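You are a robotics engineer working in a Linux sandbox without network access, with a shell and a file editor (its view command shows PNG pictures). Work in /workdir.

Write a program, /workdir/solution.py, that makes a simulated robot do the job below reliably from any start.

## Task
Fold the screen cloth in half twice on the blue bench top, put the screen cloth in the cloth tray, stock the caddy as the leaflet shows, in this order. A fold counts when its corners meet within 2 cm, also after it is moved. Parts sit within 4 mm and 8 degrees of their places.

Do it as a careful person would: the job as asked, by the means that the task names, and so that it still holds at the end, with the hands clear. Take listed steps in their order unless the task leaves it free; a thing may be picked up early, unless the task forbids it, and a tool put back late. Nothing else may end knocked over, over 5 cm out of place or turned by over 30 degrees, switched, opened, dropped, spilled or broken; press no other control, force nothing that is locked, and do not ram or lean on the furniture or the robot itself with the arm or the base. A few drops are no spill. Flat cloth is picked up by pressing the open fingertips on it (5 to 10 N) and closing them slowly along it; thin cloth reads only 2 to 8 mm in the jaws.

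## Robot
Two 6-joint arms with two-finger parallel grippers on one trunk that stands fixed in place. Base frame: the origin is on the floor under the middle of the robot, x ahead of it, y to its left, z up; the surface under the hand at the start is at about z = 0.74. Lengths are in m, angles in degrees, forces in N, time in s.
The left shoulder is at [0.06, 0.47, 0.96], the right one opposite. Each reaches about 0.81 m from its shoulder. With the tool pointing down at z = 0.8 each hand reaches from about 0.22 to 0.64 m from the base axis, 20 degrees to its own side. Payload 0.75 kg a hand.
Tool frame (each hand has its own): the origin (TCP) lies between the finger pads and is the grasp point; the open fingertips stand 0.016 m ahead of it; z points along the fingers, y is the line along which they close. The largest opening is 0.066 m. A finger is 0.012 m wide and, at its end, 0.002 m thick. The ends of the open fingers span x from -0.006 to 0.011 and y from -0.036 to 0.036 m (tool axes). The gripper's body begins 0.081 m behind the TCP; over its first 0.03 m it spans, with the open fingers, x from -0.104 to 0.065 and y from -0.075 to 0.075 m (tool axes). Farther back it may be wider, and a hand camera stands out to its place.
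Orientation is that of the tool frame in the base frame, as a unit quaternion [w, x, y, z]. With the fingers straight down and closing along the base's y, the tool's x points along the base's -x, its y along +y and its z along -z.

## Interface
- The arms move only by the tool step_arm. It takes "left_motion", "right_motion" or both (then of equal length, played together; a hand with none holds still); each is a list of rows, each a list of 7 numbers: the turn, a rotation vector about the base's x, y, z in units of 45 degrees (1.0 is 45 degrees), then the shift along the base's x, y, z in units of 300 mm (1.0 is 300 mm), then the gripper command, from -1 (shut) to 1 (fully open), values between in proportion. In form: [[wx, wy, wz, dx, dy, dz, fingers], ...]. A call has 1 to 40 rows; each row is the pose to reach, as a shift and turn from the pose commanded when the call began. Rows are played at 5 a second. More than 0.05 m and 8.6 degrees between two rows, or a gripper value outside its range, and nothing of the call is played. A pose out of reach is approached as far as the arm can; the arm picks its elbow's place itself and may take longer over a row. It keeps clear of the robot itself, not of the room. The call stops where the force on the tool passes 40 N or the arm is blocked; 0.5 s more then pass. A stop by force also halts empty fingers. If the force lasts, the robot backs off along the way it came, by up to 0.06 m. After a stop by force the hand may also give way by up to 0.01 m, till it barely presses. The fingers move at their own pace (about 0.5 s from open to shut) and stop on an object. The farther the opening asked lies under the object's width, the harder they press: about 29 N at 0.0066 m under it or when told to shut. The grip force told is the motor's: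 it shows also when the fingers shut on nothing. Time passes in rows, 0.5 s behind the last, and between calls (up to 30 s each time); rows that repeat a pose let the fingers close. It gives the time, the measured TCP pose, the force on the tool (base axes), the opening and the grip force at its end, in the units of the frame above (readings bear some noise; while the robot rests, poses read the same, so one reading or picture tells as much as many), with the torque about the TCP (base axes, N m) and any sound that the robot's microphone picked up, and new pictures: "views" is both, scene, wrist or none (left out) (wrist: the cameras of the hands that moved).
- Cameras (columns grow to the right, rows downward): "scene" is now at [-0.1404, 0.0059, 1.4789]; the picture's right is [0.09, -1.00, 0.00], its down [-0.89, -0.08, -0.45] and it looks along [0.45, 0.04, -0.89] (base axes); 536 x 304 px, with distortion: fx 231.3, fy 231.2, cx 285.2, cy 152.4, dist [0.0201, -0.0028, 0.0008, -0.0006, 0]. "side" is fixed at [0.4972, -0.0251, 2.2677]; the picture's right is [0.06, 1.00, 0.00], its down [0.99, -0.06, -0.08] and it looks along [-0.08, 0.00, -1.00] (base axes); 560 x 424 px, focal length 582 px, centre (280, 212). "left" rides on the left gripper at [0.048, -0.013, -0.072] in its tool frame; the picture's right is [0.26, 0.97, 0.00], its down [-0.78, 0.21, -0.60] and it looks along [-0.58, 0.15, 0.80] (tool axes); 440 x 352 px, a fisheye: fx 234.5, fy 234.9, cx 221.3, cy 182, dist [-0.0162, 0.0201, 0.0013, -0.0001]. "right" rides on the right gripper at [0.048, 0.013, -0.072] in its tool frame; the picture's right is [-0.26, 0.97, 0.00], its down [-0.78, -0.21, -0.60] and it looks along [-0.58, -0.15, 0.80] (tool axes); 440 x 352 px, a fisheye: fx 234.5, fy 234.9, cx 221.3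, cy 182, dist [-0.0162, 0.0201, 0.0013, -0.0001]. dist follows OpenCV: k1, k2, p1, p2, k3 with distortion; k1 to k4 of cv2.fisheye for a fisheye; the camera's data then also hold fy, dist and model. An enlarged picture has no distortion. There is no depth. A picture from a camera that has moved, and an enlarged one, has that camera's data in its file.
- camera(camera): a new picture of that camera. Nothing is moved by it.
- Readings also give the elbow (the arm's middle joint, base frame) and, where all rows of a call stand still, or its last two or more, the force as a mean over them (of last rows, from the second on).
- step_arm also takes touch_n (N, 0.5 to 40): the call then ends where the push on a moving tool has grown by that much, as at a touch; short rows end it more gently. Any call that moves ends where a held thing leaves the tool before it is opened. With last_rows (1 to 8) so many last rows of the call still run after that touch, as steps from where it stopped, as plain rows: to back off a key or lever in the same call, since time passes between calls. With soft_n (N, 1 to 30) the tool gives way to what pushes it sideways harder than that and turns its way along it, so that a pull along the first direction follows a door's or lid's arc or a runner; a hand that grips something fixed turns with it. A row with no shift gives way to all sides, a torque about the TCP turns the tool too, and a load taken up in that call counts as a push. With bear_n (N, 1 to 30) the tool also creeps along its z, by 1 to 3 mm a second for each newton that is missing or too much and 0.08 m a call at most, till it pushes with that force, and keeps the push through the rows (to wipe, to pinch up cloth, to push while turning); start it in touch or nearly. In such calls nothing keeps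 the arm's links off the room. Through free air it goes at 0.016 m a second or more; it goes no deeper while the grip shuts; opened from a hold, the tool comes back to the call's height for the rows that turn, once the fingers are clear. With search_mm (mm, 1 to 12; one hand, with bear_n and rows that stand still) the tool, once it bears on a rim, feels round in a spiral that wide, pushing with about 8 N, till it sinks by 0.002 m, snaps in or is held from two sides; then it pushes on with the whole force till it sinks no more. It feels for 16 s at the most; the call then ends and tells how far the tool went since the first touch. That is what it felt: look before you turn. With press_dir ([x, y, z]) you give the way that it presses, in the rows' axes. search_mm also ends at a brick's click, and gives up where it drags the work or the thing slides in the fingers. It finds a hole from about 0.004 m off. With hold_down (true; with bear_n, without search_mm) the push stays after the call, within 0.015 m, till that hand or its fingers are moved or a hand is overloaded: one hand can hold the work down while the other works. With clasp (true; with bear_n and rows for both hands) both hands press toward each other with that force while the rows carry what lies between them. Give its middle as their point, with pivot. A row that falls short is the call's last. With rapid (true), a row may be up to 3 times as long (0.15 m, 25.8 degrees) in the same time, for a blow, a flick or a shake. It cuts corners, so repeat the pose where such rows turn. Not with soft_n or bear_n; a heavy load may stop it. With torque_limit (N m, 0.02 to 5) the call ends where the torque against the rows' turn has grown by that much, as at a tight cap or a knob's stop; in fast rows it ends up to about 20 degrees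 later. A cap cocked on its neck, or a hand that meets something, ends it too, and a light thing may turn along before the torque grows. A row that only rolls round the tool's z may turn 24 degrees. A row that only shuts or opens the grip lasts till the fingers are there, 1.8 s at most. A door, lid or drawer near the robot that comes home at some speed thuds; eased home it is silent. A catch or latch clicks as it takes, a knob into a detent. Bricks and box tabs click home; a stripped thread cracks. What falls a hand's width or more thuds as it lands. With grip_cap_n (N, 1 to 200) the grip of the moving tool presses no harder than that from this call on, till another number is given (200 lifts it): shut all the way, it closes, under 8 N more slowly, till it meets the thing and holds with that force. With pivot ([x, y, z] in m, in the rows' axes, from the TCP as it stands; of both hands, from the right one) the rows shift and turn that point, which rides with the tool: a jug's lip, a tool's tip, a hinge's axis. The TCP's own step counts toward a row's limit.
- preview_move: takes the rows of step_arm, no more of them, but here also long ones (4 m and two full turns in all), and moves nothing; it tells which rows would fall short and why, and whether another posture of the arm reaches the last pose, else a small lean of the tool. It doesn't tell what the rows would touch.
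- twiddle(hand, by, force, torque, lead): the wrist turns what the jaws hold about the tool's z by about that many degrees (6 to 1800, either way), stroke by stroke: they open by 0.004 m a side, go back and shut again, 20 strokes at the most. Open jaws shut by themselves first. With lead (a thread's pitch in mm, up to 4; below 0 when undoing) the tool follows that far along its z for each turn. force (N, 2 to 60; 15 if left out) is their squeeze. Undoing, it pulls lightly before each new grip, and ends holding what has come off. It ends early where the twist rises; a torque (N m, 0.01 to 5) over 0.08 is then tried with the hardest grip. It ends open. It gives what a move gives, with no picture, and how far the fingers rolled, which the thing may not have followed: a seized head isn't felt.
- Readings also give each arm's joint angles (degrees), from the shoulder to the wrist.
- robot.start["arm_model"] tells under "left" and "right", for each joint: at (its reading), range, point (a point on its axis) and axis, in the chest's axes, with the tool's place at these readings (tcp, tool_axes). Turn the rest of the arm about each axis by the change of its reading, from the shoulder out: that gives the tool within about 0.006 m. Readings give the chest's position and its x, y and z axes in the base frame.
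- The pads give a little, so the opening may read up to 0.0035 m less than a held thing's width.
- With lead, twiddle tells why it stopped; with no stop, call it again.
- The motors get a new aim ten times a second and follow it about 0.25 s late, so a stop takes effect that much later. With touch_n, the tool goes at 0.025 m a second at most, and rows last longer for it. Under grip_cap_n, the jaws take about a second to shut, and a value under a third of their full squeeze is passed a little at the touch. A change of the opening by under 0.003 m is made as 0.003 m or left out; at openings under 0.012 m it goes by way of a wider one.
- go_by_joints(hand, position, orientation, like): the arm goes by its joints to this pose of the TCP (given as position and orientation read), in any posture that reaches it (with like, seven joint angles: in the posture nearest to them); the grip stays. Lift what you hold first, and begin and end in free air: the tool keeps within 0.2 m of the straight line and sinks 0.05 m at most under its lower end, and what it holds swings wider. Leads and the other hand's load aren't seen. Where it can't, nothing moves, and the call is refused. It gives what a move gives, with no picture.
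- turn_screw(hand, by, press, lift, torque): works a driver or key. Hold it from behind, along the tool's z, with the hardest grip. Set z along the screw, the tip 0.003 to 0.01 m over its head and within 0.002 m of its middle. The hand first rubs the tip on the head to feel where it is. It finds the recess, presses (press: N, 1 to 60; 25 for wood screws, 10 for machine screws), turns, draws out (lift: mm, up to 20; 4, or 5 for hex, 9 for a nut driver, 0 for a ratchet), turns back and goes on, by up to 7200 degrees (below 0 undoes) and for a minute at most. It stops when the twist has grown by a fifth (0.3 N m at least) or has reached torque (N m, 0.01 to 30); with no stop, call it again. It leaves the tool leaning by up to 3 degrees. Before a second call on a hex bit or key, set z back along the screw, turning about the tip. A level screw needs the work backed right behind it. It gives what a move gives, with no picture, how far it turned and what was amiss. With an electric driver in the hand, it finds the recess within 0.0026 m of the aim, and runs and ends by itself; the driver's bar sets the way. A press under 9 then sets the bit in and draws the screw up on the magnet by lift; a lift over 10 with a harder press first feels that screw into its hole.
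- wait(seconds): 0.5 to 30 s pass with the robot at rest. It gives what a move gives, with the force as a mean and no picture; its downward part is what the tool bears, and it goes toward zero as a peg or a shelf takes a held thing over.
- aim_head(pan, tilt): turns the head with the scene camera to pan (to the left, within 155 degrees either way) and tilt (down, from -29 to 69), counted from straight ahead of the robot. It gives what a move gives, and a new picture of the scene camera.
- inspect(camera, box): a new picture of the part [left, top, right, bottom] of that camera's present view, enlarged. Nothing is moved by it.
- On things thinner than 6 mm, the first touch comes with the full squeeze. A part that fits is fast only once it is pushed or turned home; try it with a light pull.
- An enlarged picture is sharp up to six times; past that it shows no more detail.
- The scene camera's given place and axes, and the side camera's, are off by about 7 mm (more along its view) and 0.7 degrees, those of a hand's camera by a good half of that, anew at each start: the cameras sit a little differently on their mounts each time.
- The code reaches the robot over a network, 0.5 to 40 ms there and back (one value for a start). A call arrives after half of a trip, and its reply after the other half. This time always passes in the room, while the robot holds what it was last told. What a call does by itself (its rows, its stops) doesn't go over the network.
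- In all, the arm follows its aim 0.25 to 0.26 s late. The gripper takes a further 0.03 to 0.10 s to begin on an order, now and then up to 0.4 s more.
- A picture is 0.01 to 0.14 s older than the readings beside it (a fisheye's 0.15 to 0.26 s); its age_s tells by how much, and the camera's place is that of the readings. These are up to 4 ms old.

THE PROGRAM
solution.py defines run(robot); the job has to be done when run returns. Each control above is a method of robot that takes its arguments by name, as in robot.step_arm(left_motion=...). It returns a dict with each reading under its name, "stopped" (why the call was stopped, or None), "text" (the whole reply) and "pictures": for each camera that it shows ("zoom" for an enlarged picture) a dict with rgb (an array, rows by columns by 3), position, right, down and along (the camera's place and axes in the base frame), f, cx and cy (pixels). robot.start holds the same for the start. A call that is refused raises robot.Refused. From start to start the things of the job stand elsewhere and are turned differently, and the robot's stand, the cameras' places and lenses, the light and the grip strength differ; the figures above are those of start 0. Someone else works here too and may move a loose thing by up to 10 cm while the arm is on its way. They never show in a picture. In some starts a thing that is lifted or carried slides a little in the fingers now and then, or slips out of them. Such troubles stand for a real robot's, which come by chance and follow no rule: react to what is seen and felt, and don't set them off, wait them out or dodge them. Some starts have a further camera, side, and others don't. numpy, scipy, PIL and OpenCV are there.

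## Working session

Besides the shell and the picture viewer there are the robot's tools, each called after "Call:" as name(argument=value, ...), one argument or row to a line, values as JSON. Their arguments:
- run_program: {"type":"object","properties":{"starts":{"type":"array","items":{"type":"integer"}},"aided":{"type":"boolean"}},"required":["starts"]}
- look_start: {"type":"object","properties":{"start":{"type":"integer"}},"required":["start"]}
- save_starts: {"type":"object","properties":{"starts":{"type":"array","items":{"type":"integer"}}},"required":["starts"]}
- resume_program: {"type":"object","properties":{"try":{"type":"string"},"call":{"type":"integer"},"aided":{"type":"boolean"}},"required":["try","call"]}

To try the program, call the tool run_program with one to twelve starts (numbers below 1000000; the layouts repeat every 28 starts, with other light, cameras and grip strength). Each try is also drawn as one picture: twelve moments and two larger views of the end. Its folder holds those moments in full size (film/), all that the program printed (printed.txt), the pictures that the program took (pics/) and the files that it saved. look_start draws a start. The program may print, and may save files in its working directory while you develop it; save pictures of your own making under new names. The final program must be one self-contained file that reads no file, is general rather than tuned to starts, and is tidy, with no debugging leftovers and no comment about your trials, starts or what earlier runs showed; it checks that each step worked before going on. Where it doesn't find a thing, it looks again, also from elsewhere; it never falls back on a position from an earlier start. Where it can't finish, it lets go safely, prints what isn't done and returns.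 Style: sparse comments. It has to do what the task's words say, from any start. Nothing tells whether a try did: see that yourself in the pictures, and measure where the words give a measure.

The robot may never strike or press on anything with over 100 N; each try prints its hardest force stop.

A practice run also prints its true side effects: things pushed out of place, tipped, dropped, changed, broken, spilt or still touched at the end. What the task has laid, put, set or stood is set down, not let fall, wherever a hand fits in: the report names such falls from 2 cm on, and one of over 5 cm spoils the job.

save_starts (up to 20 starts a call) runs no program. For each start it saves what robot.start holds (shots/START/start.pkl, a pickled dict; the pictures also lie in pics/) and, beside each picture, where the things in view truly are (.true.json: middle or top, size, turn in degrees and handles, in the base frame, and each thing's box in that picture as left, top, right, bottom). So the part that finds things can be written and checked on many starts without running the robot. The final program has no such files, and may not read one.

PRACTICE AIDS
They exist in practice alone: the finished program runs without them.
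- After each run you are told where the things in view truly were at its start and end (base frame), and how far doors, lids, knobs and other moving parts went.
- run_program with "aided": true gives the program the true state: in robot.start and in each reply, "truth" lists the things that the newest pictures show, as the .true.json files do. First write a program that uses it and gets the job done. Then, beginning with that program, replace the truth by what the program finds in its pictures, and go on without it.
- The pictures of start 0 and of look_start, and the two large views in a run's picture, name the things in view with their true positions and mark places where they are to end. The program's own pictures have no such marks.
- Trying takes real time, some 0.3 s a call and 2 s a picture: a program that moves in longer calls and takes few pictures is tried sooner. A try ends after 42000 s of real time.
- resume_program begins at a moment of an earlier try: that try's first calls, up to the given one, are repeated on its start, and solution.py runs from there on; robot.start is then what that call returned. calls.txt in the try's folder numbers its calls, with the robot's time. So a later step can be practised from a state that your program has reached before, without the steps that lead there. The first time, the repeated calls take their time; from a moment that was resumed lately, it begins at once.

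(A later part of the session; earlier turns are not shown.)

View /workdir/v/a.png

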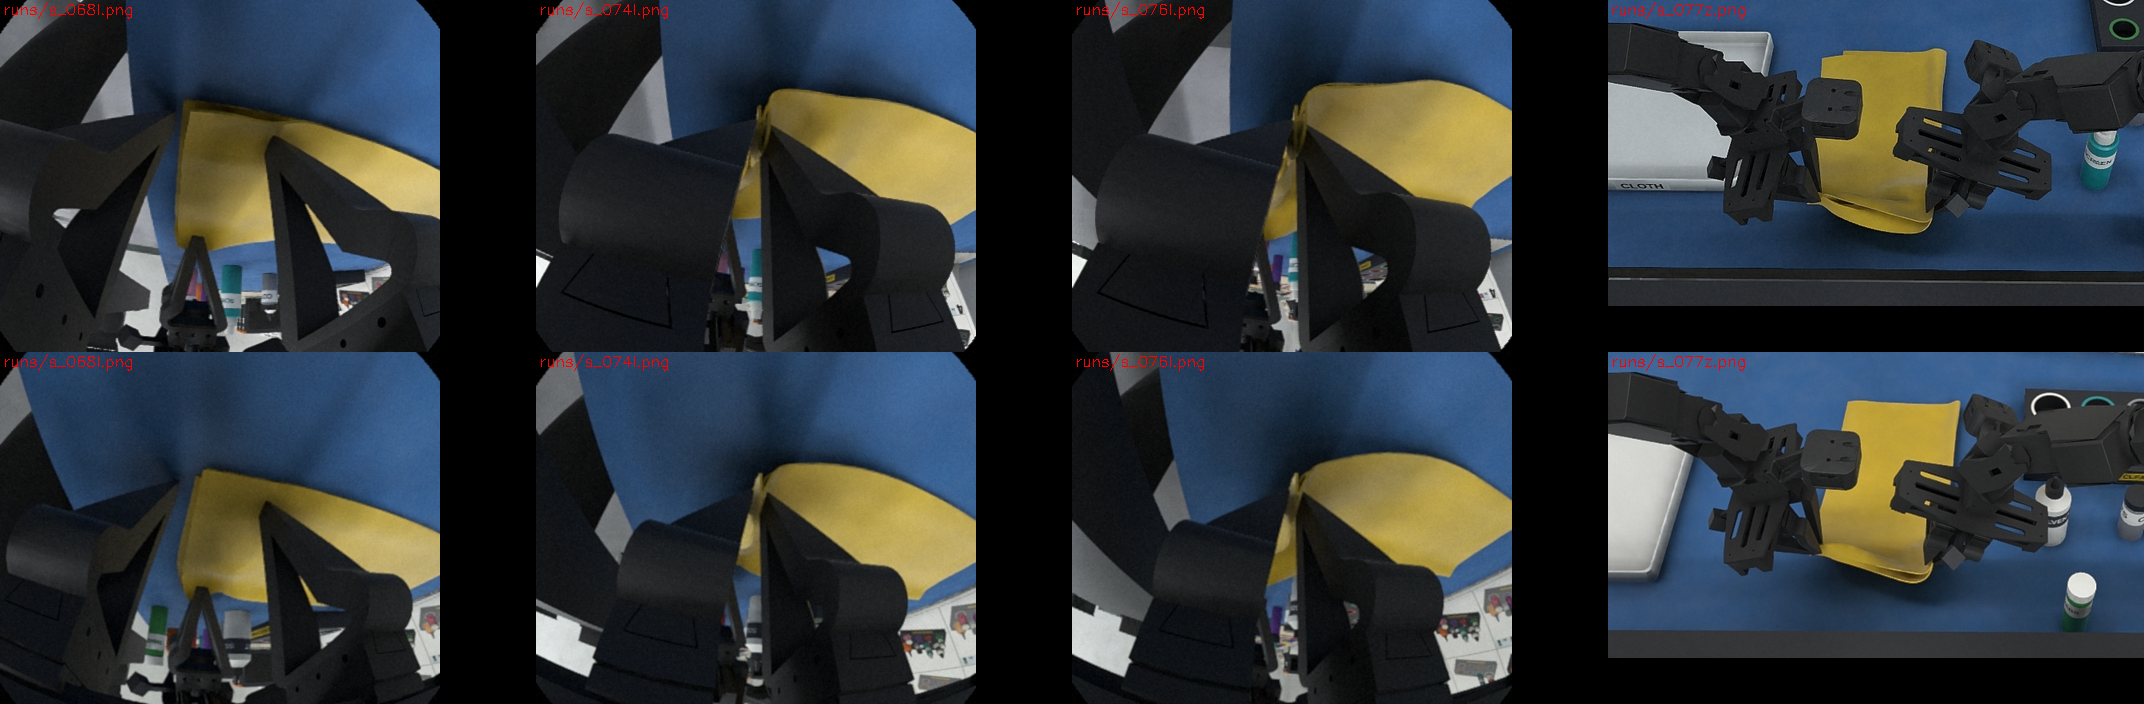

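```bash
cd /workdir && cat src/f_cloth.py
```

```text
HALF = CLOTH_SIDE / 2
EASY_REACH = 0.582
SPAN = CLOTH_SIDE - 0.036
LAYING = np.array([[0.112, 0.175], [0.106, 0.150], [0.08, 0.125], [-0.005, 0.068], [-0.045, 0.036], [-0.06, 0.03]])
INSET = 0.014
CREEP = 0.00013  # A pressed hand slides outward, by this much for each degree of incline.
TRAY_FLOOR = 0.004
U, V = np.eye(2)


def tip_of(pose):
    return pose[:3] + axes(pose) @ [PAD_X, 0, TIP]


def incline(pose):
    return np.degrees(np.arccos(-axes(pose)[2, 2]))


def fingers_at(arm, xy, z, heading, tilt=0.0, lean=0.0, level=0.0):
    """The pose with the fingertips at a point, z over the bench; lean tips the wrist leftward.

    For more reach it is tilted by up to level degrees more, then inclined toward the shoulder.
    """
    inward = -toward(arm.outward(xy))
    way = -np.sign(inward @ toward(heading))
    for more in np.arange(0, 60, 1.5):
        R = axes([0, 0, 0, heading, tilt + way * min(more, level), 0])
        R = turn(at(left_of(inward) * np.radians(max(0, more - level)), 0)) @ turn(at(toward(heading) * -np.radians(lean), 0)) @ R
        tcp = at(xy, BENCH + z + 0.005 * abs(R[2, 0])) - R @ [PAD_X, 0, TIP]
        if norm(tcp - R[:, 2] * arm.hand_length - arm.shoulder) < EASY_REACH:
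            break
    return pose_of(tcp, R)


def hanging(rig, frame, t, z, span=SPAN):
    """Both hands at the ends of the cloth's middle line, which runs along u."""
    return {hand: fingers_at(rig.arms[hand], frame.xy(side * span / 2, t), z, frame.angle + 90 + 90 * side,
                             level=45 if z < 0.04 and frame.angle > 45 else 18 * (side > 0)) for hand, side in zip(HANDS, (1, -1))}


def closed_corner(rig, frame, s, t, z):
    return fingers_at(rig.arms["right"], frame.xy(s, t), z, frame.angle, lean=-26)


def open_corner(rig, frame, s, t, z, lean=0.0):
    return fingers_at(rig.arms["left"], frame.xy(s, t), z, frame.angle - 90, 22, lean, 18)


def across(rig, frame, s, t, z, lean=0.0):
    return fingers_at(rig.arms["left"], frame.xy(s, t), z, frame.angle + 90, 0, -lean, 35)


def overhead(rig, frame, s, t, z):
    """The left hand over a point, with its camera on one of the packet's open sides."""
    arm, xy = rig.arms["left"], frame.xy(s, t)
    return fingers_at(arm, xy, z, min(frame.angle - np.array([90, 180]), key=lambda heading: abs(wrap(heading - arm.outward(xy)))))


def together(rig, stations, gaps=None, **options):
    return rig.move({hand: [station[hand] for station in stations] for hand in stations[0]}, gaps, **options)


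def drawn_back(frame):
    """How far the strip is drawn toward the robot before it is turned over."""
    return np.clip(frame.xy(-0.132, -0.06)[0] - 0.245, 0, 0.09)


def strip_work(rig, frame):
    """The hands' poses in making a strip and folding it: hand, opening, the incline that does no harm, poses."""
    lays, back = [hanging(rig, frame, t, z) for t, z in LAYING[[1, -1]]], drawn_back(frame)
    return (("left", 0.04, 30, [lay["left"] for lay in lays]), ("right", 0.01, 36, [lay["right"] for lay in lays]),
            ("right", 0.02, 36, [closed_corner(rig, frame, s, -0.06, z) for s, z in ((-0.132, 0.014), (-0.112 - back, 0.06), (0.05 - back, 0.06))]),
            ("right", 0.05, 36, [closed_corner(rig, frame, 0.11 - back, -0.07, 0.028)]),
            ("left", 0.044, 26, [open_corner(rig, frame, s, 0.045, z) for s, z in ((-0.133, 0), (-0.112 - back, 0.06), (0.12 - back, 0))]),
            ("left", 0.04, 10, [across(rig, frame, s - back, t, 0) for s, t in ((0.15, 0.06), (0.02, 0.01))]))


def strip_points(frame, open_edge=0.075):
    return at(frame.xy(*block([-HALF, -0.08, 0], [HALF, open_edge, 0], 0.02)[:, :2].T), CLOTH_Z)


def strip_merit(rig, frame, solids, edge):
    """The least clearance of cloth and hands, less a toll for long reaches."""
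    outline = strip_points(frame)
    room = [clearance(outline, solids) + 0.012, outline[:, 0].min() - edge + 0.015]
    if min(room) < 0.005:
        return min(room) - 1
    toll, work = 0.3 * max(0, -clearance(strip_points(frame, LAYING[0, 0] + 0.02), solids)), strip_work(rig, frame)
    for hand, gap, harmless, poses in work:
        room.append(clearance(swept(hand, poses, gap), solids))
        toll += max(0, max(map(incline, poses)) - harmless) ** 2 * 3e-5 + max(0, max(map(rig.arms[hand].stretch, poses)) - EASY_REACH)
    return min(*room, 0.02) - toll - 4e-5 * work[0][3][-1][5] ** 2


def plan_strip(rig, near, solids, edge):
    def merit(place):
        return strip_merit(rig, Frame(place[:2], place[2]), solids, edge)
    places = block([0.4, near[1] - 0.06, 0], [0.49, near[1] + 0.09, 0], 0.03)
    found = [max((place + [0, 0, angle] for place in places), key=merit) for angle in (0, 15)]
    for step in (0.015, 0.008, 0.004):
        changes = block([-1] * 3, [1] * 3, 1) * [step, step, 400 * step]
        found = [max(place + changes, key=merit) for place in found]
    best = max(found, key=merit)
    return Frame(best[:2], best[2]), merit(best)


def middle_line(corners):
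    """The line to fold along, u pointing to the left, and its length."""
    left, right = corners[:2].mean(0), corners[2:].mean(0)
    return Frame((left + right) / 2 - 0.001 * left_of(unit(left - right)), bearing(left - right)), norm(left - right)


def slide_caddy(rig, bench, needed, pin):
    """Takes the caddy by the web between two holes and draws it off the needed points, while the left hand pins the cloth."""
    def room(shift):
        caddy = caddy_at(bench.caddy + [*shift, 0])
        return min([clearance(needed, [caddy])] + [caddy.distance(foot) - part.radius + 0.01 for part, foot in bench.parts.items()])
    if bench.caddy_drawn:
        raise Failed("the cloth is caught under the caddy")
    arm, shift = rig.arms["right"], max(0.025 * toward(np.arange(0, 360, 15)), key=room)
    web = min(bench.caddy[:2] + spun([[-0.088, -0.002], [0.087, -0.002]], bench.caddy[2]), key=lambda xy: norm(needed[:, :2] - xy).min())
    heading = min(bench.caddy[2] + np.array([0, 180]), key=lambda heading: abs(wrap(heading - arm.outward(web))))
    start, end = (fingers_at(arm, xy, CADDY_TOP - BENCH - 0.011, heading) for xy in (web, web + shift))
    go(rig, {"left": raised(pin, 0.12)}, {"left": 0.04})
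    touch_down(rig, {"left": pin}, 0.04, 14)
    travel(rig, start, TRAVEL, {"right": 0.06})
    if rig.move({"right": [raised(start, 0.025), start]}, pace=0.01):
        rig.grip({"right": 0.0}, rows=3, rest=2, grip_cap_n=GRIP)
        note("web", rig.gap("right") * 1000, shift * 1000)
        rig.move({"right": [raised(start, 0.012), raised(end, 0.012)]}, pace=0.004)
        note("slid", (rig.pose("right") - end)[:3] * 1000, rig.reading["right_force"], rig.reading["left_force"])
        note("look", "right")
        rig.move({"right": raised(end, -0.001)}, pace=0.004)
    bench.caddy_drawn = True
    release(rig, 0.055)
    park(rig, "left")
    bench.survey()


def make_room(rig, bench, corners):
    """Plans where the strip will lie; None if things stood in the way and had to be set aside."""
    line, length = middle_line(corners)
    pinch = swept("right", [hanging(rig, line, 0, z, length - 0.036)["right"] for z in (0, 0.03, 0.06)], 0.04)
    spread = at(line.xy(*block([-HALF, -HALF, 0], [HALF, HALF, 0], 0.005)[:, :2].T), CLOTH_Z)
    if clearance(np.vstack([pinch, spread]), [caddy_at(bench.caddy)]) < 0.003:
        return slide_caddy(rig, bench, np.vstack([pinch, spread]), hanging(rig, line, 0, 0.001, length - 0.08)["left"])
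    blocking = [part for part, foot in bench.parts.items() if clearance(pinch, part.solids(foot)) < 0.009]
    backdrop = [Backdrop(rig.whole)]
    frame, merit = plan_strip(rig, line.origin, bench.solids(blocking) + backdrop, bench.edge)
    if merit < 0.004:
        frame, merit = plan_strip(rig, line.origin, bench.solids(PARTS) + backdrop, bench.edge)
    needed = np.vstack([pinch, strip_points(frame)] + [swept(hand, poses, gap) for hand, gap, _, poses in strip_work(rig, frame)])
    blocking = [part for part, foot in bench.parts.items() if clearance(needed, part.solids(foot)) < 0.004 or part in blocking]
    note("plan", frame.origin * 1000, frame.angle, merit * 1000, [part.name for part in blocking])
    for part in blocking:
        Errand(bench, part).persist(Errand.set_aside, np.vstack([needed, spread]))
    return None if blocking else frame


def rim_in(view, frame, ground=blue, height=0.0):
    points, normals = rim_on_bench(view, *cloth_rim(view, ground), CLOTH_Z + height)
    return frame.local(points), spun(normals, -frame.angle)


def edge_near(rim, place, out, width=0.025):
    """How far the rim that faces the way out lies beyond a place; None if it is not seen."""
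    points, normals = rim
    beyond, aside = (points - place) @ out, cross2(points - place, np.array(out))
    good = (normals @ out > 0.75) & (np.abs(aside) < width) & (np.abs(beyond) < 0.05)
    return np.median(beyond[good]) if good.sum() > 5 else None


def corner_near(rim, place, along):
    """The open corner near a place, at the end of the cloth that faces the way along; None if it is not seen."""
    corner = np.array(place, float)
    for _ in range(2):
        end, side = edge_near(rim, corner - 0.022 * V, along, 0.018), edge_near(rim, corner - 0.025 * along, V, 0.02)
        corner += (end or 0) * along + (side or 0) * V
    return None if end is None or side is None else corner


def touch_down(rig, poses, gap, force):
    go(rig, {hand: [raised(pose, 0.028), raised(pose, 0.008)] for hand, pose in poses.items()}, dict.fromkeys(poses, gap), pace=0.008)
    return rig.press(poses, force)


def pinch_line(rig, line, length, gap=0.04, force=8, slack=0.01):
    """Pinches the cloth near both ends of a line and lifts it a little; gives the span to carry it by."""
    poses, empty = hanging(rig, line, 0, 0.001, length - 0.036), HANDS
    for hand, pose in poses.items():
        pose[:2] -= CREEP * incline(pose) * toward(rig.arms[hand].outward(pose))
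    for _ in range(4):
        touch_down(rig, {hand: poses[hand] for hand in empty}, gap, force)
        note("down", *[line.local(tip_of(rig.pose(hand))) * 1000 - [side * (length - 0.036) * 500, 0] for hand, side in zip(HANDS, (1, -1))])
        for hand in empty:
            for rows in (6, 2, 1):
                if rig.gap(hand) > gap / 2:
                    rig.press({hand: poses[hand]}, force - 1)
                if rig.grip({hand: 0.0}, rows=rows, rest=2, grip_cap_n=20):
                    break
        note("pinch", [rig.gap(hand) for hand in HANDS], *[line.local(tip_of(rig.pose(hand))) * 1000 - [side * (length - 0.036) * 500, 0] for hand, side in zip(HANDS, (1, -1))], poses["right"][4], (tip_of(rig.pose("right"))[2] - BENCH) * 1000)
        if min(map(rig.gap, HANDS)) > 0.001:
            span = norm(tip_of(rig.pose("left")) - tip_of(rig.pose("right"))) - slack
            together(rig, [hanging(rig, line, 0, z, span + less) for z, less in ((0.005, 0.4 * slack), (0.012, 0), (0.025, 0))], pace=0.008)
            if min(map(rig.gap, HANDS)) > 0.001:
                return span
            together(rig, [hanging(rig, line, 0, 0.005, span + slack)], pace=0.008)
        empty = [hand for hand in HANDS if rig.gap(hand) <= 0.001]
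        go(rig, {hand: raised(poses[hand], 0.02) for hand in empty}, dict.fromkeys(empty, gap), pace=0.008, grip_cap_n=200)
    raise Failed("the cloth could not be pinched")


def take_cloth(rig, bench):
    """Gets hold of the spread cloth by its middle line; gives that line, the span and the place for the strip."""
    for _ in range(5):
        scene = see_cloth(rig)
        frame = make_room(rig, bench, corners_in(rig, scene))
        if frame is None:
            park(rig, "right")
            continue
        line, length = middle_line(corners_in(rig, scene))
        together(rig, [hanging(rig, line, 0, 0.16, CLOTH_SIDE)], dict.fromkeys(HANDS, 0.04), rest=2)
        if not has_moved(rig, scene, rig.zoom(around(line.origin, 0.25))):
            for hand in HANDS:
                match_rim(rig, rig.wrist(hand), scene)
            line, length = middle_line(corners_in(rig, scene))
            together(rig, [hanging(rig, line, 0, z, length - 0.036) for z in (0.12, 0.035)], pace=0.02)
            if not has_moved(rig, scene, rig.zoom(around(line.origin, 0.25))):
                return line, pinch_line(rig, line, length), frame
        park(rig, *HANDS)
        bench.see_tray()
        bench.survey()
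        park(rig, "right")
    raise Failed("the cloth does not stay in its place")


def lay_strip(rig, line, span, frame):
    """Lets the cloth hang in half, turns it and lays it down; the right hand keeps its hold."""
    top, over = LAYING[0, 1], Frame(frame.xy(0, LAYING[0, 0]), frame.angle)
    together(rig, [hanging(rig, line, 0, z, span) for z in (0.045, 0.1, top)], pace=0.015)
    together(rig, [hanging(rig, between(line, over, k), 0, top, span) for k in np.linspace(0.125, 1, 8)], pace=0.02, rest=6)
    note("hang", over)
    stations = [hanging(rig, frame, t, z, span) for t, z in LAYING[1:]]
    t, z = LAYING[-1]
    stations[-1]["right"] = closed_corner(rig, frame, -span / 2, t, z)
    together(rig, stations, pace=0.012)
    note("laid", [rig.gap(hand) for hand in HANDS])
    rig.grip({"left": 0.03}, rows=2, rest=1, grip_cap_n=200)
    rig.move({"left": raised(rig.pose("left"), 0.04), "right": closed_corner(rig, frame, -span / 2, t, 0.013)}, pace=0.008)
    go(rig, {"left": [hanging(rig, frame, 0.12, 0.15, 0.2)["left"], open_corner(rig, frame, -0.07, 0.17, 0.16)]})


def close_by(rig, way, gap, shift, roll=0.0, lead=0.0, force=20, till=0.0):
    """Closes the left hand while it moves along way, so that its rear finger pushes the cloth's edge."""
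    steps = []
    for part in np.r_[np.linspace(0.1, 1, 10), 1, 1]:
        tip = at(-left_of(way), 0) * roll * part
        steps.append([*tip, *(at(way * (shift * part + lead * min(1, 3 * part)), 0) + np.cross(np.radians(tip), TIP * UP)), gap + (till - gap) * part])
    if not rig.push({"left": steps}, grip_cap_n=force):
        rig.grip({"left": till}, rest=2)


def straddle(rig, frame, posture, edge, t, out, gap, lean, force, outside=0.005):
    """Sets the left hand down with one finger on the cloth and the other just beyond its end, which faces out along u."""
    s = edge + out * (outside - gap / 2)
    for _ in range(3):
        touch_down(rig, {"left": posture(rig, frame, s, t, 0.002, out * lean)}, gap, force)
        rig.grip({"left": gap}, rest=1)
        pose = rig.pose("left")
        finger = max((frame.local(pose[:3] + axes(pose) @ [0.008, side * rig.gap("left") / 2, TIP]) for side in (-1, 1)), key=lambda at_: out * at_[0])
        beyond = edge_near(rim_in(rig.wrist("left"), frame), finger, out * U, 0.02)
        note("land", (finger - [edge, t]) * 1000, beyond and beyond * 1000, (tip_of(pose)[2] - BENCH) * 1000, pose[5])
        if beyond is None or abs(beyond + outside) < 0.0055:
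            break
        s += out * (beyond + outside)
        rig.move({"left": raised(pose, 0.025)}, pace=0.012)


def take_open_corner(rig, frame, corner, gap=0.04, loose=0.013):
    """Pinches both layers at the strip's near end with the left hand, and lifts them; gives that corner."""
    for _ in range(4):
        go(rig, {"left": open_corner(rig, frame, corner[0] + 0.015, corner[1] - 0.005, 0.05)}, {"left": gap}, rest=2, grip_cap_n=200)
        seen = corner_near(rim_in(rig.wrist("left"), frame), corner, -U)
        corner = corner if seen is None else seen
        note("near", corner * 1000)
        note("save", "strip", None, frame, corner)
        straddle(rig, frame, open_corner, corner[0], corner[1] - INSET, -1, gap, 2.7, 8)
        close_by(rig, frame.u, gap, (gap - loose) / 2, lead=0.004, till=loose)
        note("cloth", frame, "f1", rig.gap("left") * 1000)
        pose = raised(rig.pose("left"), 0.003)
        rig.move({"left": pose}, pace=0.002)
        rig.move({"left": pose - [*0.003 * frame.u, 0, 0, 0, 0]}, {"left": 0.0}, pace=0.002, rest=3)
        note("closed", rig.gap("left") * 1000)
        if rig.gap("left") > 0.008:
            rig.grip({"left": rig.gap("left") + 0.006}, rest=1)
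            rig.grip({"left": 0.0}, rest=2, grip_cap_n=200)
            note("again", rig.gap("left") * 1000)
        s, t = frame.local(tip_of(rig.pose("left")))
        rig.move({"left": open_corner(rig, frame, s + 0.005, t, 0.028)}, pace=0.01, rest=2)
        view, behind = rig.wrist("left"), block([s - 0.018, t - 0.015, 0], [s - 0.012, t - 0.004, 0], 0.002)
        left_lying = sample(yellow(view.rgb).astype(np.float32), view.pixel(at(frame.xy(*behind[:, :2].T), CLOTH_Z))).mean()
        note("lifted", rig.gap("left") * 1000, float(left_lying))
        if left_lying < 0.5 and 0.0015 < rig.gap("left") < 0.009:
            return corner
        rig.move({"left": open_corner(rig, frame, s + 0.003, t, 0.008)}, pace=0.008)
        rig.move({"left": open_corner(rig, frame, s - 0.012, t, 0.008)}, {"left": gap}, pace=0.004, grip_cap_n=200)
    raise Failed("the strip's end could not be pinched")


def clings(view):
    """Whether a hand camera shows cloth right beside one of the open pads."""
    (p, R), cloth = view.tool, yellow(view.rgb).astype(np.float32)
    beside = block([PAD_X, view.gap / 2 - 0.005, 0.002], [PAD_X, view.gap / 2 - 0.002, 0.01], 0.001)
    note("cling", *[float(sample(cloth, view.pixel(p + beside * [1, side, 1] @ R.T)).mean()) for side in (-1, 1)])
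    return any(sample(cloth, view.pixel(p + beside * [1, side, 1] @ R.T)).mean() > 0.5 for side in (-1, 1))


def free_right_hand(rig, frame):
    """Opens it and draws it off the cloth. Cloth that clings to a pad lets go after a light squeeze while it is slack."""
    s, t = frame.local(tip_of(rig.pose("right")))
    rig.move({"right": closed_corner(rig, frame, s, t, 0.028)}, {"right": 0.01}, pace=0.006, grip_cap_n=200)
    for force in (3, 3, 10, 3, 200, 3):
        go(rig, {"right": closed_corner(rig, frame, s, t - 0.012, 0.031)}, {"right": 0.05}, pace=0.006)
        go(rig, {"right": closed_corner(rig, frame, s + 0.012, t - 0.012, 0.065)}, pace=0.012, rest=2)
        if not clings(rig.wrist("right")):
            return
        go(rig, {"right": closed_corner(rig, frame, s + 0.008, t - 0.004, 0.048)}, {"right": 0.024}, pace=0.006)
        for squeeze in (200, force):
            rig.grip({"right": 0.004 * (squeeze != force)}, rest=2, grip_cap_n=squeeze)
            rig.grip({"right": 0.03}, rest=2, grip_cap_n=200)
            note("look", "right")
    raise Failed("the cloth clings to the right hand")


def let_flap_go(rig, frame):
    """The right hand lets go while the left still holds; then the left unrolls the hem."""
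    free_right_hand(rig, frame)
    s, t = frame.local(tip_of(rig.pose("left")))
    for ahead, z, pace in ((0.015, 0.012, 0.004), (0.035, 0.012, 0.006), (0.039, 0.055, 0.015)):
        rig.move({"left": open_corner(rig, frame, s + ahead, t, z)}, {"left": 0.03}, pace=pace, grip_cap_n=200)
    go(rig, {"right": [rig.pose("right") + [*-0.02 * frame.v, 0.07, 0, 0, 0], PARK["right"]]})


def fold_strip(rig, frame):
    """Takes the strip's near end by both corners and lays it on the far end; gives the packet's open corner."""
    rim = rim_in(rig.zoom(around(frame.origin, 0.2)), frame)
    near, far = (corner_near(rim, [way * HALF, 0.07], way * U) for way in (-1, 1))
    note("cloth", frame, "f1", near, far, [edge_near(rim, [s, -0.075], -V, 0.03) for s in (-0.05, 0.11)])
    if near is None or far is None:
        raise Failed("the folded strip is not to be seen")
    held, back = frame.local(tip_of(rig.pose("right"))), drawn_back(frame)
    near = take_open_corner(rig, frame, near)
    t, ahead = near[1] - INSET, frame.local(tip_of(rig.pose("left")))[0] - 0.005 - held[0]

    def both(s, z, ahead, aside=0.0):
        return {"left": open_corner(rig, frame, s + ahead, t + aside, z), "right": closed_corner(rig, frame, s, held[1] + 0.004 + aside, z)}
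    together(rig, [both(held[0] + 0.005, 0.03, ahead), both(held[0] - back + 0.02, 0.06, ahead + 0.004)], pace=0.01, rest=2)
    note("look", "left")
    note("cloth", frame, "take", rig.gap("left") * 1000, back * 1000)
    far[0] -= max(0, back - 0.012)
    aside = far[1] - near[1]
    together(rig, [both(far[0] - s, z, ahead, aside * share) for s, z, share in ((0.22, 0.08, 0.3), (0.16, 0.088, 0.6), (0.115, 0.072, 0.9))],
             pace=0.012, rest=2)
    seen = corner_near(rim_in(rig.wrist("left"), frame), far, U)
    note("cloth", frame, "far", far, seen)
    far = far if seen is None else seen
    aside = far[1] - near[1] - 0.002
    hem = 0.03 if rig.gap("left") > 0.0035 else 0.034
    together(rig, [both(far[0] - hem - s, z, 0.012, aside) for s, z in ((0.06, 0.062), (0.03, 0.034), (0.015, 0.015))], pace=0.012)
    rig.move({"left": open_corner(rig, frame, far[0] - hem, t + aside, 0.012)}, pace=0.004)
    note("cloth", frame, "held", frame.local(tip_of(rig.pose("left"))) - far)
    let_flap_go(rig, frame)
    return far


def flatten(rig, frame, floor, corner, sweep=0.0):
    """Presses down a corner that curls up, after a low sweep toward it."""
    def finger(back, height):
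        return overhead(rig, frame, *(corner - 0.004 - back * np.array([1, 0.4])), floor + height)
    go(rig, {"left": finger(sweep, 0.05)}, {"left": 0.0})
    go(rig, {"left": [finger(sweep, 0.028), finger(0.9 * sweep, 0.014), finger(0, 0.011)]}, pace=0.006)
    rig.press({"left": finger(0, 0.005)}, 4)
    go(rig, {"left": raised(rig.pose("left"), 0.04)}, pace=0.012)
    note("cloth", frame, "tap")


def trailing(packet, goal, share):
    """The packet's frame on its way to the goal, drawn crease first, so that its open end follows without skidding."""
    ahead, aside = goal.local(packet.xy(0.074)) - [0.074, 0]
    points = np.array([packet.xy(0.074), packet.xy(0.074 - max(0.06, 0.85 * aside)), goal.xy(0.074 + min(ahead, 0.18)), goal.xy(0.074)])
    while len(points) > 2:
        points = points[:-1] + share * np.diff(points, axis=0)
    way = points[0] - points[1]
    return Frame(points[0] - share * way - 0.074 * unit(way), bearing(way))


def take_packet(rig, packet, gap=0.04, t=0.009):
    """Grips the packet by its last crease; False if it is not there."""
    go(rig, {"left": across(rig, packet, -0.064, t, 0.06)}, {"left": gap}, rest=2)
    rim = rim_in(rig.wrist("left"), packet)
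    beyond = edge_near(rim, [-0.072, t], -U, 0.02)
    note("crease", beyond and beyond * 1000)
    if beyond is None or abs(beyond) > 0.025:
        return False
    straddle(rig, packet, across, -0.072 - beyond, t, -1, gap, 5, 5, 0.009)
    note("cloth", packet, "land")
    close_by(rig, packet.u, gap, 0.02, 1, 0.006, 10)
    return rig.gap("left") > 0.002


def draw_packet(rig, packet, goal):
    """Draws the held packet to the goal and lets it go; gives its frame as far as it got."""
    hold = packet.local(tip_of(rig.pose("left")))
    note("cloth", packet, "hold", hold, rig.gap("left") * 1000)
    frames = [trailing(packet, goal, share) for share in np.linspace(0, 1, 21)]
    gone = np.cumsum(norm(np.diff([f.xy(*hold) for f in frames], axis=0)))
    heights = np.minimum(np.interp(gone, [0, 0.015, 0.04, 0.1, 0.2], [0.008, 0.025, 0.037, 0.046, 0.052]),
                         np.interp(gone[-1] - gone, [0, 0.04, 0.08], [0.021, 0.043, 0.052]))
    poses = [across(rig, f, hold[0] + 0.4 * max(0, z - 0.02), hold[1], z, min(38, 12 + 1200 * way)) for f, way, z in zip(frames[1:], gone, heights)]
    for stretch in (poses[:9], poses[9:]):
        rig.move({"left": stretch}, pace=0.012)
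        if rig.gap("left") < 0.001:
            return min(frames, key=lambda frame: norm(frame.xy(*hold) - tip_of(rig.pose("left"))[:2]))
    note("cloth", goal, "down", rig.gap("left") * 1000)
    rig.grip({"left": 0.02}, rows=2, rest=1, grip_cap_n=200)
    go(rig, {"left": [across(rig, goal, hold[0] - s, hold[1], z, 38) for s, z in ((0.022, 0.028), (0.035, 0.07))]}, {"left": 0.036}, pace=0.008)
    return goal


def put_in_tray(rig, bench, packet):
    """Gives the packet's frame once it is seen to lie in the tray."""
    for _ in range(5):
        park(rig, "left")
        bench.see_tray()
        packet = see_packet(rig, packet)
        if np.abs(bench.tray.local(packet.origin)).max() < 0.04:
            return packet
        go(rig, {"left": across(rig, packet, -0.064, 0.02, 0.15)}, {"left": 0.04}, grip_cap_n=200)
        if take_packet(rig, packet):
            packet = draw_packet(rig, packet, Frame(bench.tray.xy(0, 0.014), bench.tray.angle - 90))
        else:
            rig.grip({"left": 0.04}, rest=1, grip_cap_n=200)
    raise Failed("the folded cloth could not be brought into the tray")


def layer_corners(view, frame, z, corner, step=0.00025):
    """How far the whole cloth reaches near a corner, and its top layer, which ends at the first sharp line."""
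    places = corner + np.stack(np.meshgrid(*[np.arange(-0.05, 0.03, step)] * 2), -1)
    rgb = sample(view.rgb, view.pixel(at(frame.xy(places[..., 0], places[..., 1]), BENCH + z)))
    light, cloth, sharp = np.log(rgb[..., :2].sum(-1) + 20), grown(grown(yellow(blur(rgb, 2)), -2), 2), 0
    for angle in range(0, 180, 12):
        a, b = np.moveaxis(spun(np.stack(np.meshgrid(*[np.arange(-14, 15)] * 2), -1), angle), -1, 0)
        kernel = a * np.exp(-a * a / 3.5 - b * b / 72)
        sharp = np.maximum(sharp, np.abs(cv2.filter2D(light - blur(light, 5), -1, 2 * kernel / np.abs(kernel).sum())))
    if cloth.mean() < 0.03:
        return None
    top = places[grown(largest(grown(cloth & (sharp < max(0.025, 3 * np.median(sharp[cloth]))), -5)), 5)]
    cloth = places[cloth]
    return cloth[cloth.sum(1) > cloth.sum(1).max() - 0.014].max(0) - 0.001, top[top.sum(1).argmax()] + 0.0025


def see_corners(rig, frame, floor, corner):
    """The packet's open corner and that of its top layer, seen from outside."""
    for _ in range(3):
        s, t = frame.local(frame.xy(*corner + 0.028) + 0.048 * toward(overhead(rig, frame, *corner, 0)[3]))
        go(rig, {"left": overhead(rig, frame, s, t, floor + 0.062)}, {"left": FULL_GAP}, rest=2)
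        view = rig.wrist("left")
        pixels = view.pixel(at(frame.xy(*around(corner - 0.01, 0.04)[:, :2].T), BENCH + floor + 0.014)).clip(0, view.size - 1)
        found = layer_corners(rig.wrist("left", np.r_[pixels.min(0), pixels.max(0)]), frame, floor + 0.014, corner)
        if found is not None and np.abs(found[0] - corner).max() < 0.022:
            return found
        corner = corner - 0.03 if found is None else found[0]
    raise Failed("the folded cloth's corner is not to be seen")


def draw_top(rig, frame, floor, corner, top):
    """Pinches the top layer alone at its corner and lays that on the others, following them as they slide."""
    def fingers(s, t, z):
        return {"left": across(rig, frame, s, t - 0.022, floor + z, 2)}

    def lower_end():
        return edge_near(rim_in(rig.wrist("left"), frame, pale if floor else blue, floor + 0.004), corner - 0.036 * V, U, 0.014)
    gap = 0.038
    s, t = top[0] + 0.004 - gap / 2, top[1]
    go(rig, fingers(s, t, 0.05), {"left": gap})
    touch_down(rig, fingers(s, t, 0.004), gap, 3)
    before = lower_end()
    close_by(rig, -frame.u, gap, 0.018)
    rig.move(fingers(frame.local(tip_of(rig.pose("left")))[0], t, 0.022), pace=0.005)
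    note("cloth", frame, "pinched", rig.gap("left") * 1000)
    for z in (0.02, 0.018, 0.011):
        now = lower_end()
        s, t = corner[0] - 0.034 + (0 if None in (before, now) else now - before), corner[1] + 0.001
        note("cloth", frame, "slid", [before, now])
        rig.move(fingers(s, t, z), pace=0.005)
    rig.move(fingers(s + 0.012, t, 0.012), {"left": 0.024}, pace=0.003, grip_cap_n=200)
    together(rig, [fingers(s + 0.022, t, 0.013), fingers(s + 0.022, t, 0.05)], pace=0.006)


def even_up(rig, frame, floor, corner, overhang=None):
    """Lays the top layer's corner flat on the others; gives the open corner and its overhang.

    The third layer may overhang the lower two and hide them; where that is not given, corner tells where they end.
    """
    rim, top = see_corners(rig, frame, floor, corner)
    note("cloth", frame, "first", rim, top - rim)
    for last in (False, False, True):
        flatten(rig, frame, floor, top)
        rim, top = see_corners(rig, frame, floor, rim)
        if overhang is None:
            overhang = np.clip(rim[0] - corner[0], 0, 0.014)
        goal = rim - [0.7 * overhang, 0.003]
        note("cloth", frame, "seen", rim, top - rim, overhang * 1000, norm(top - goal) * 1000)
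        if norm(top - goal) < (0.024 if last else 0.012):
            return rim, overhang
        if last:
            raise Failed("the folded cloth's corners do not meet")
        draw_top(rig, frame, floor, goal, top)
        rim, top = see_corners(rig, frame, floor, rim)
        note("cloth", frame, "drawn", rim, top - rim)
```

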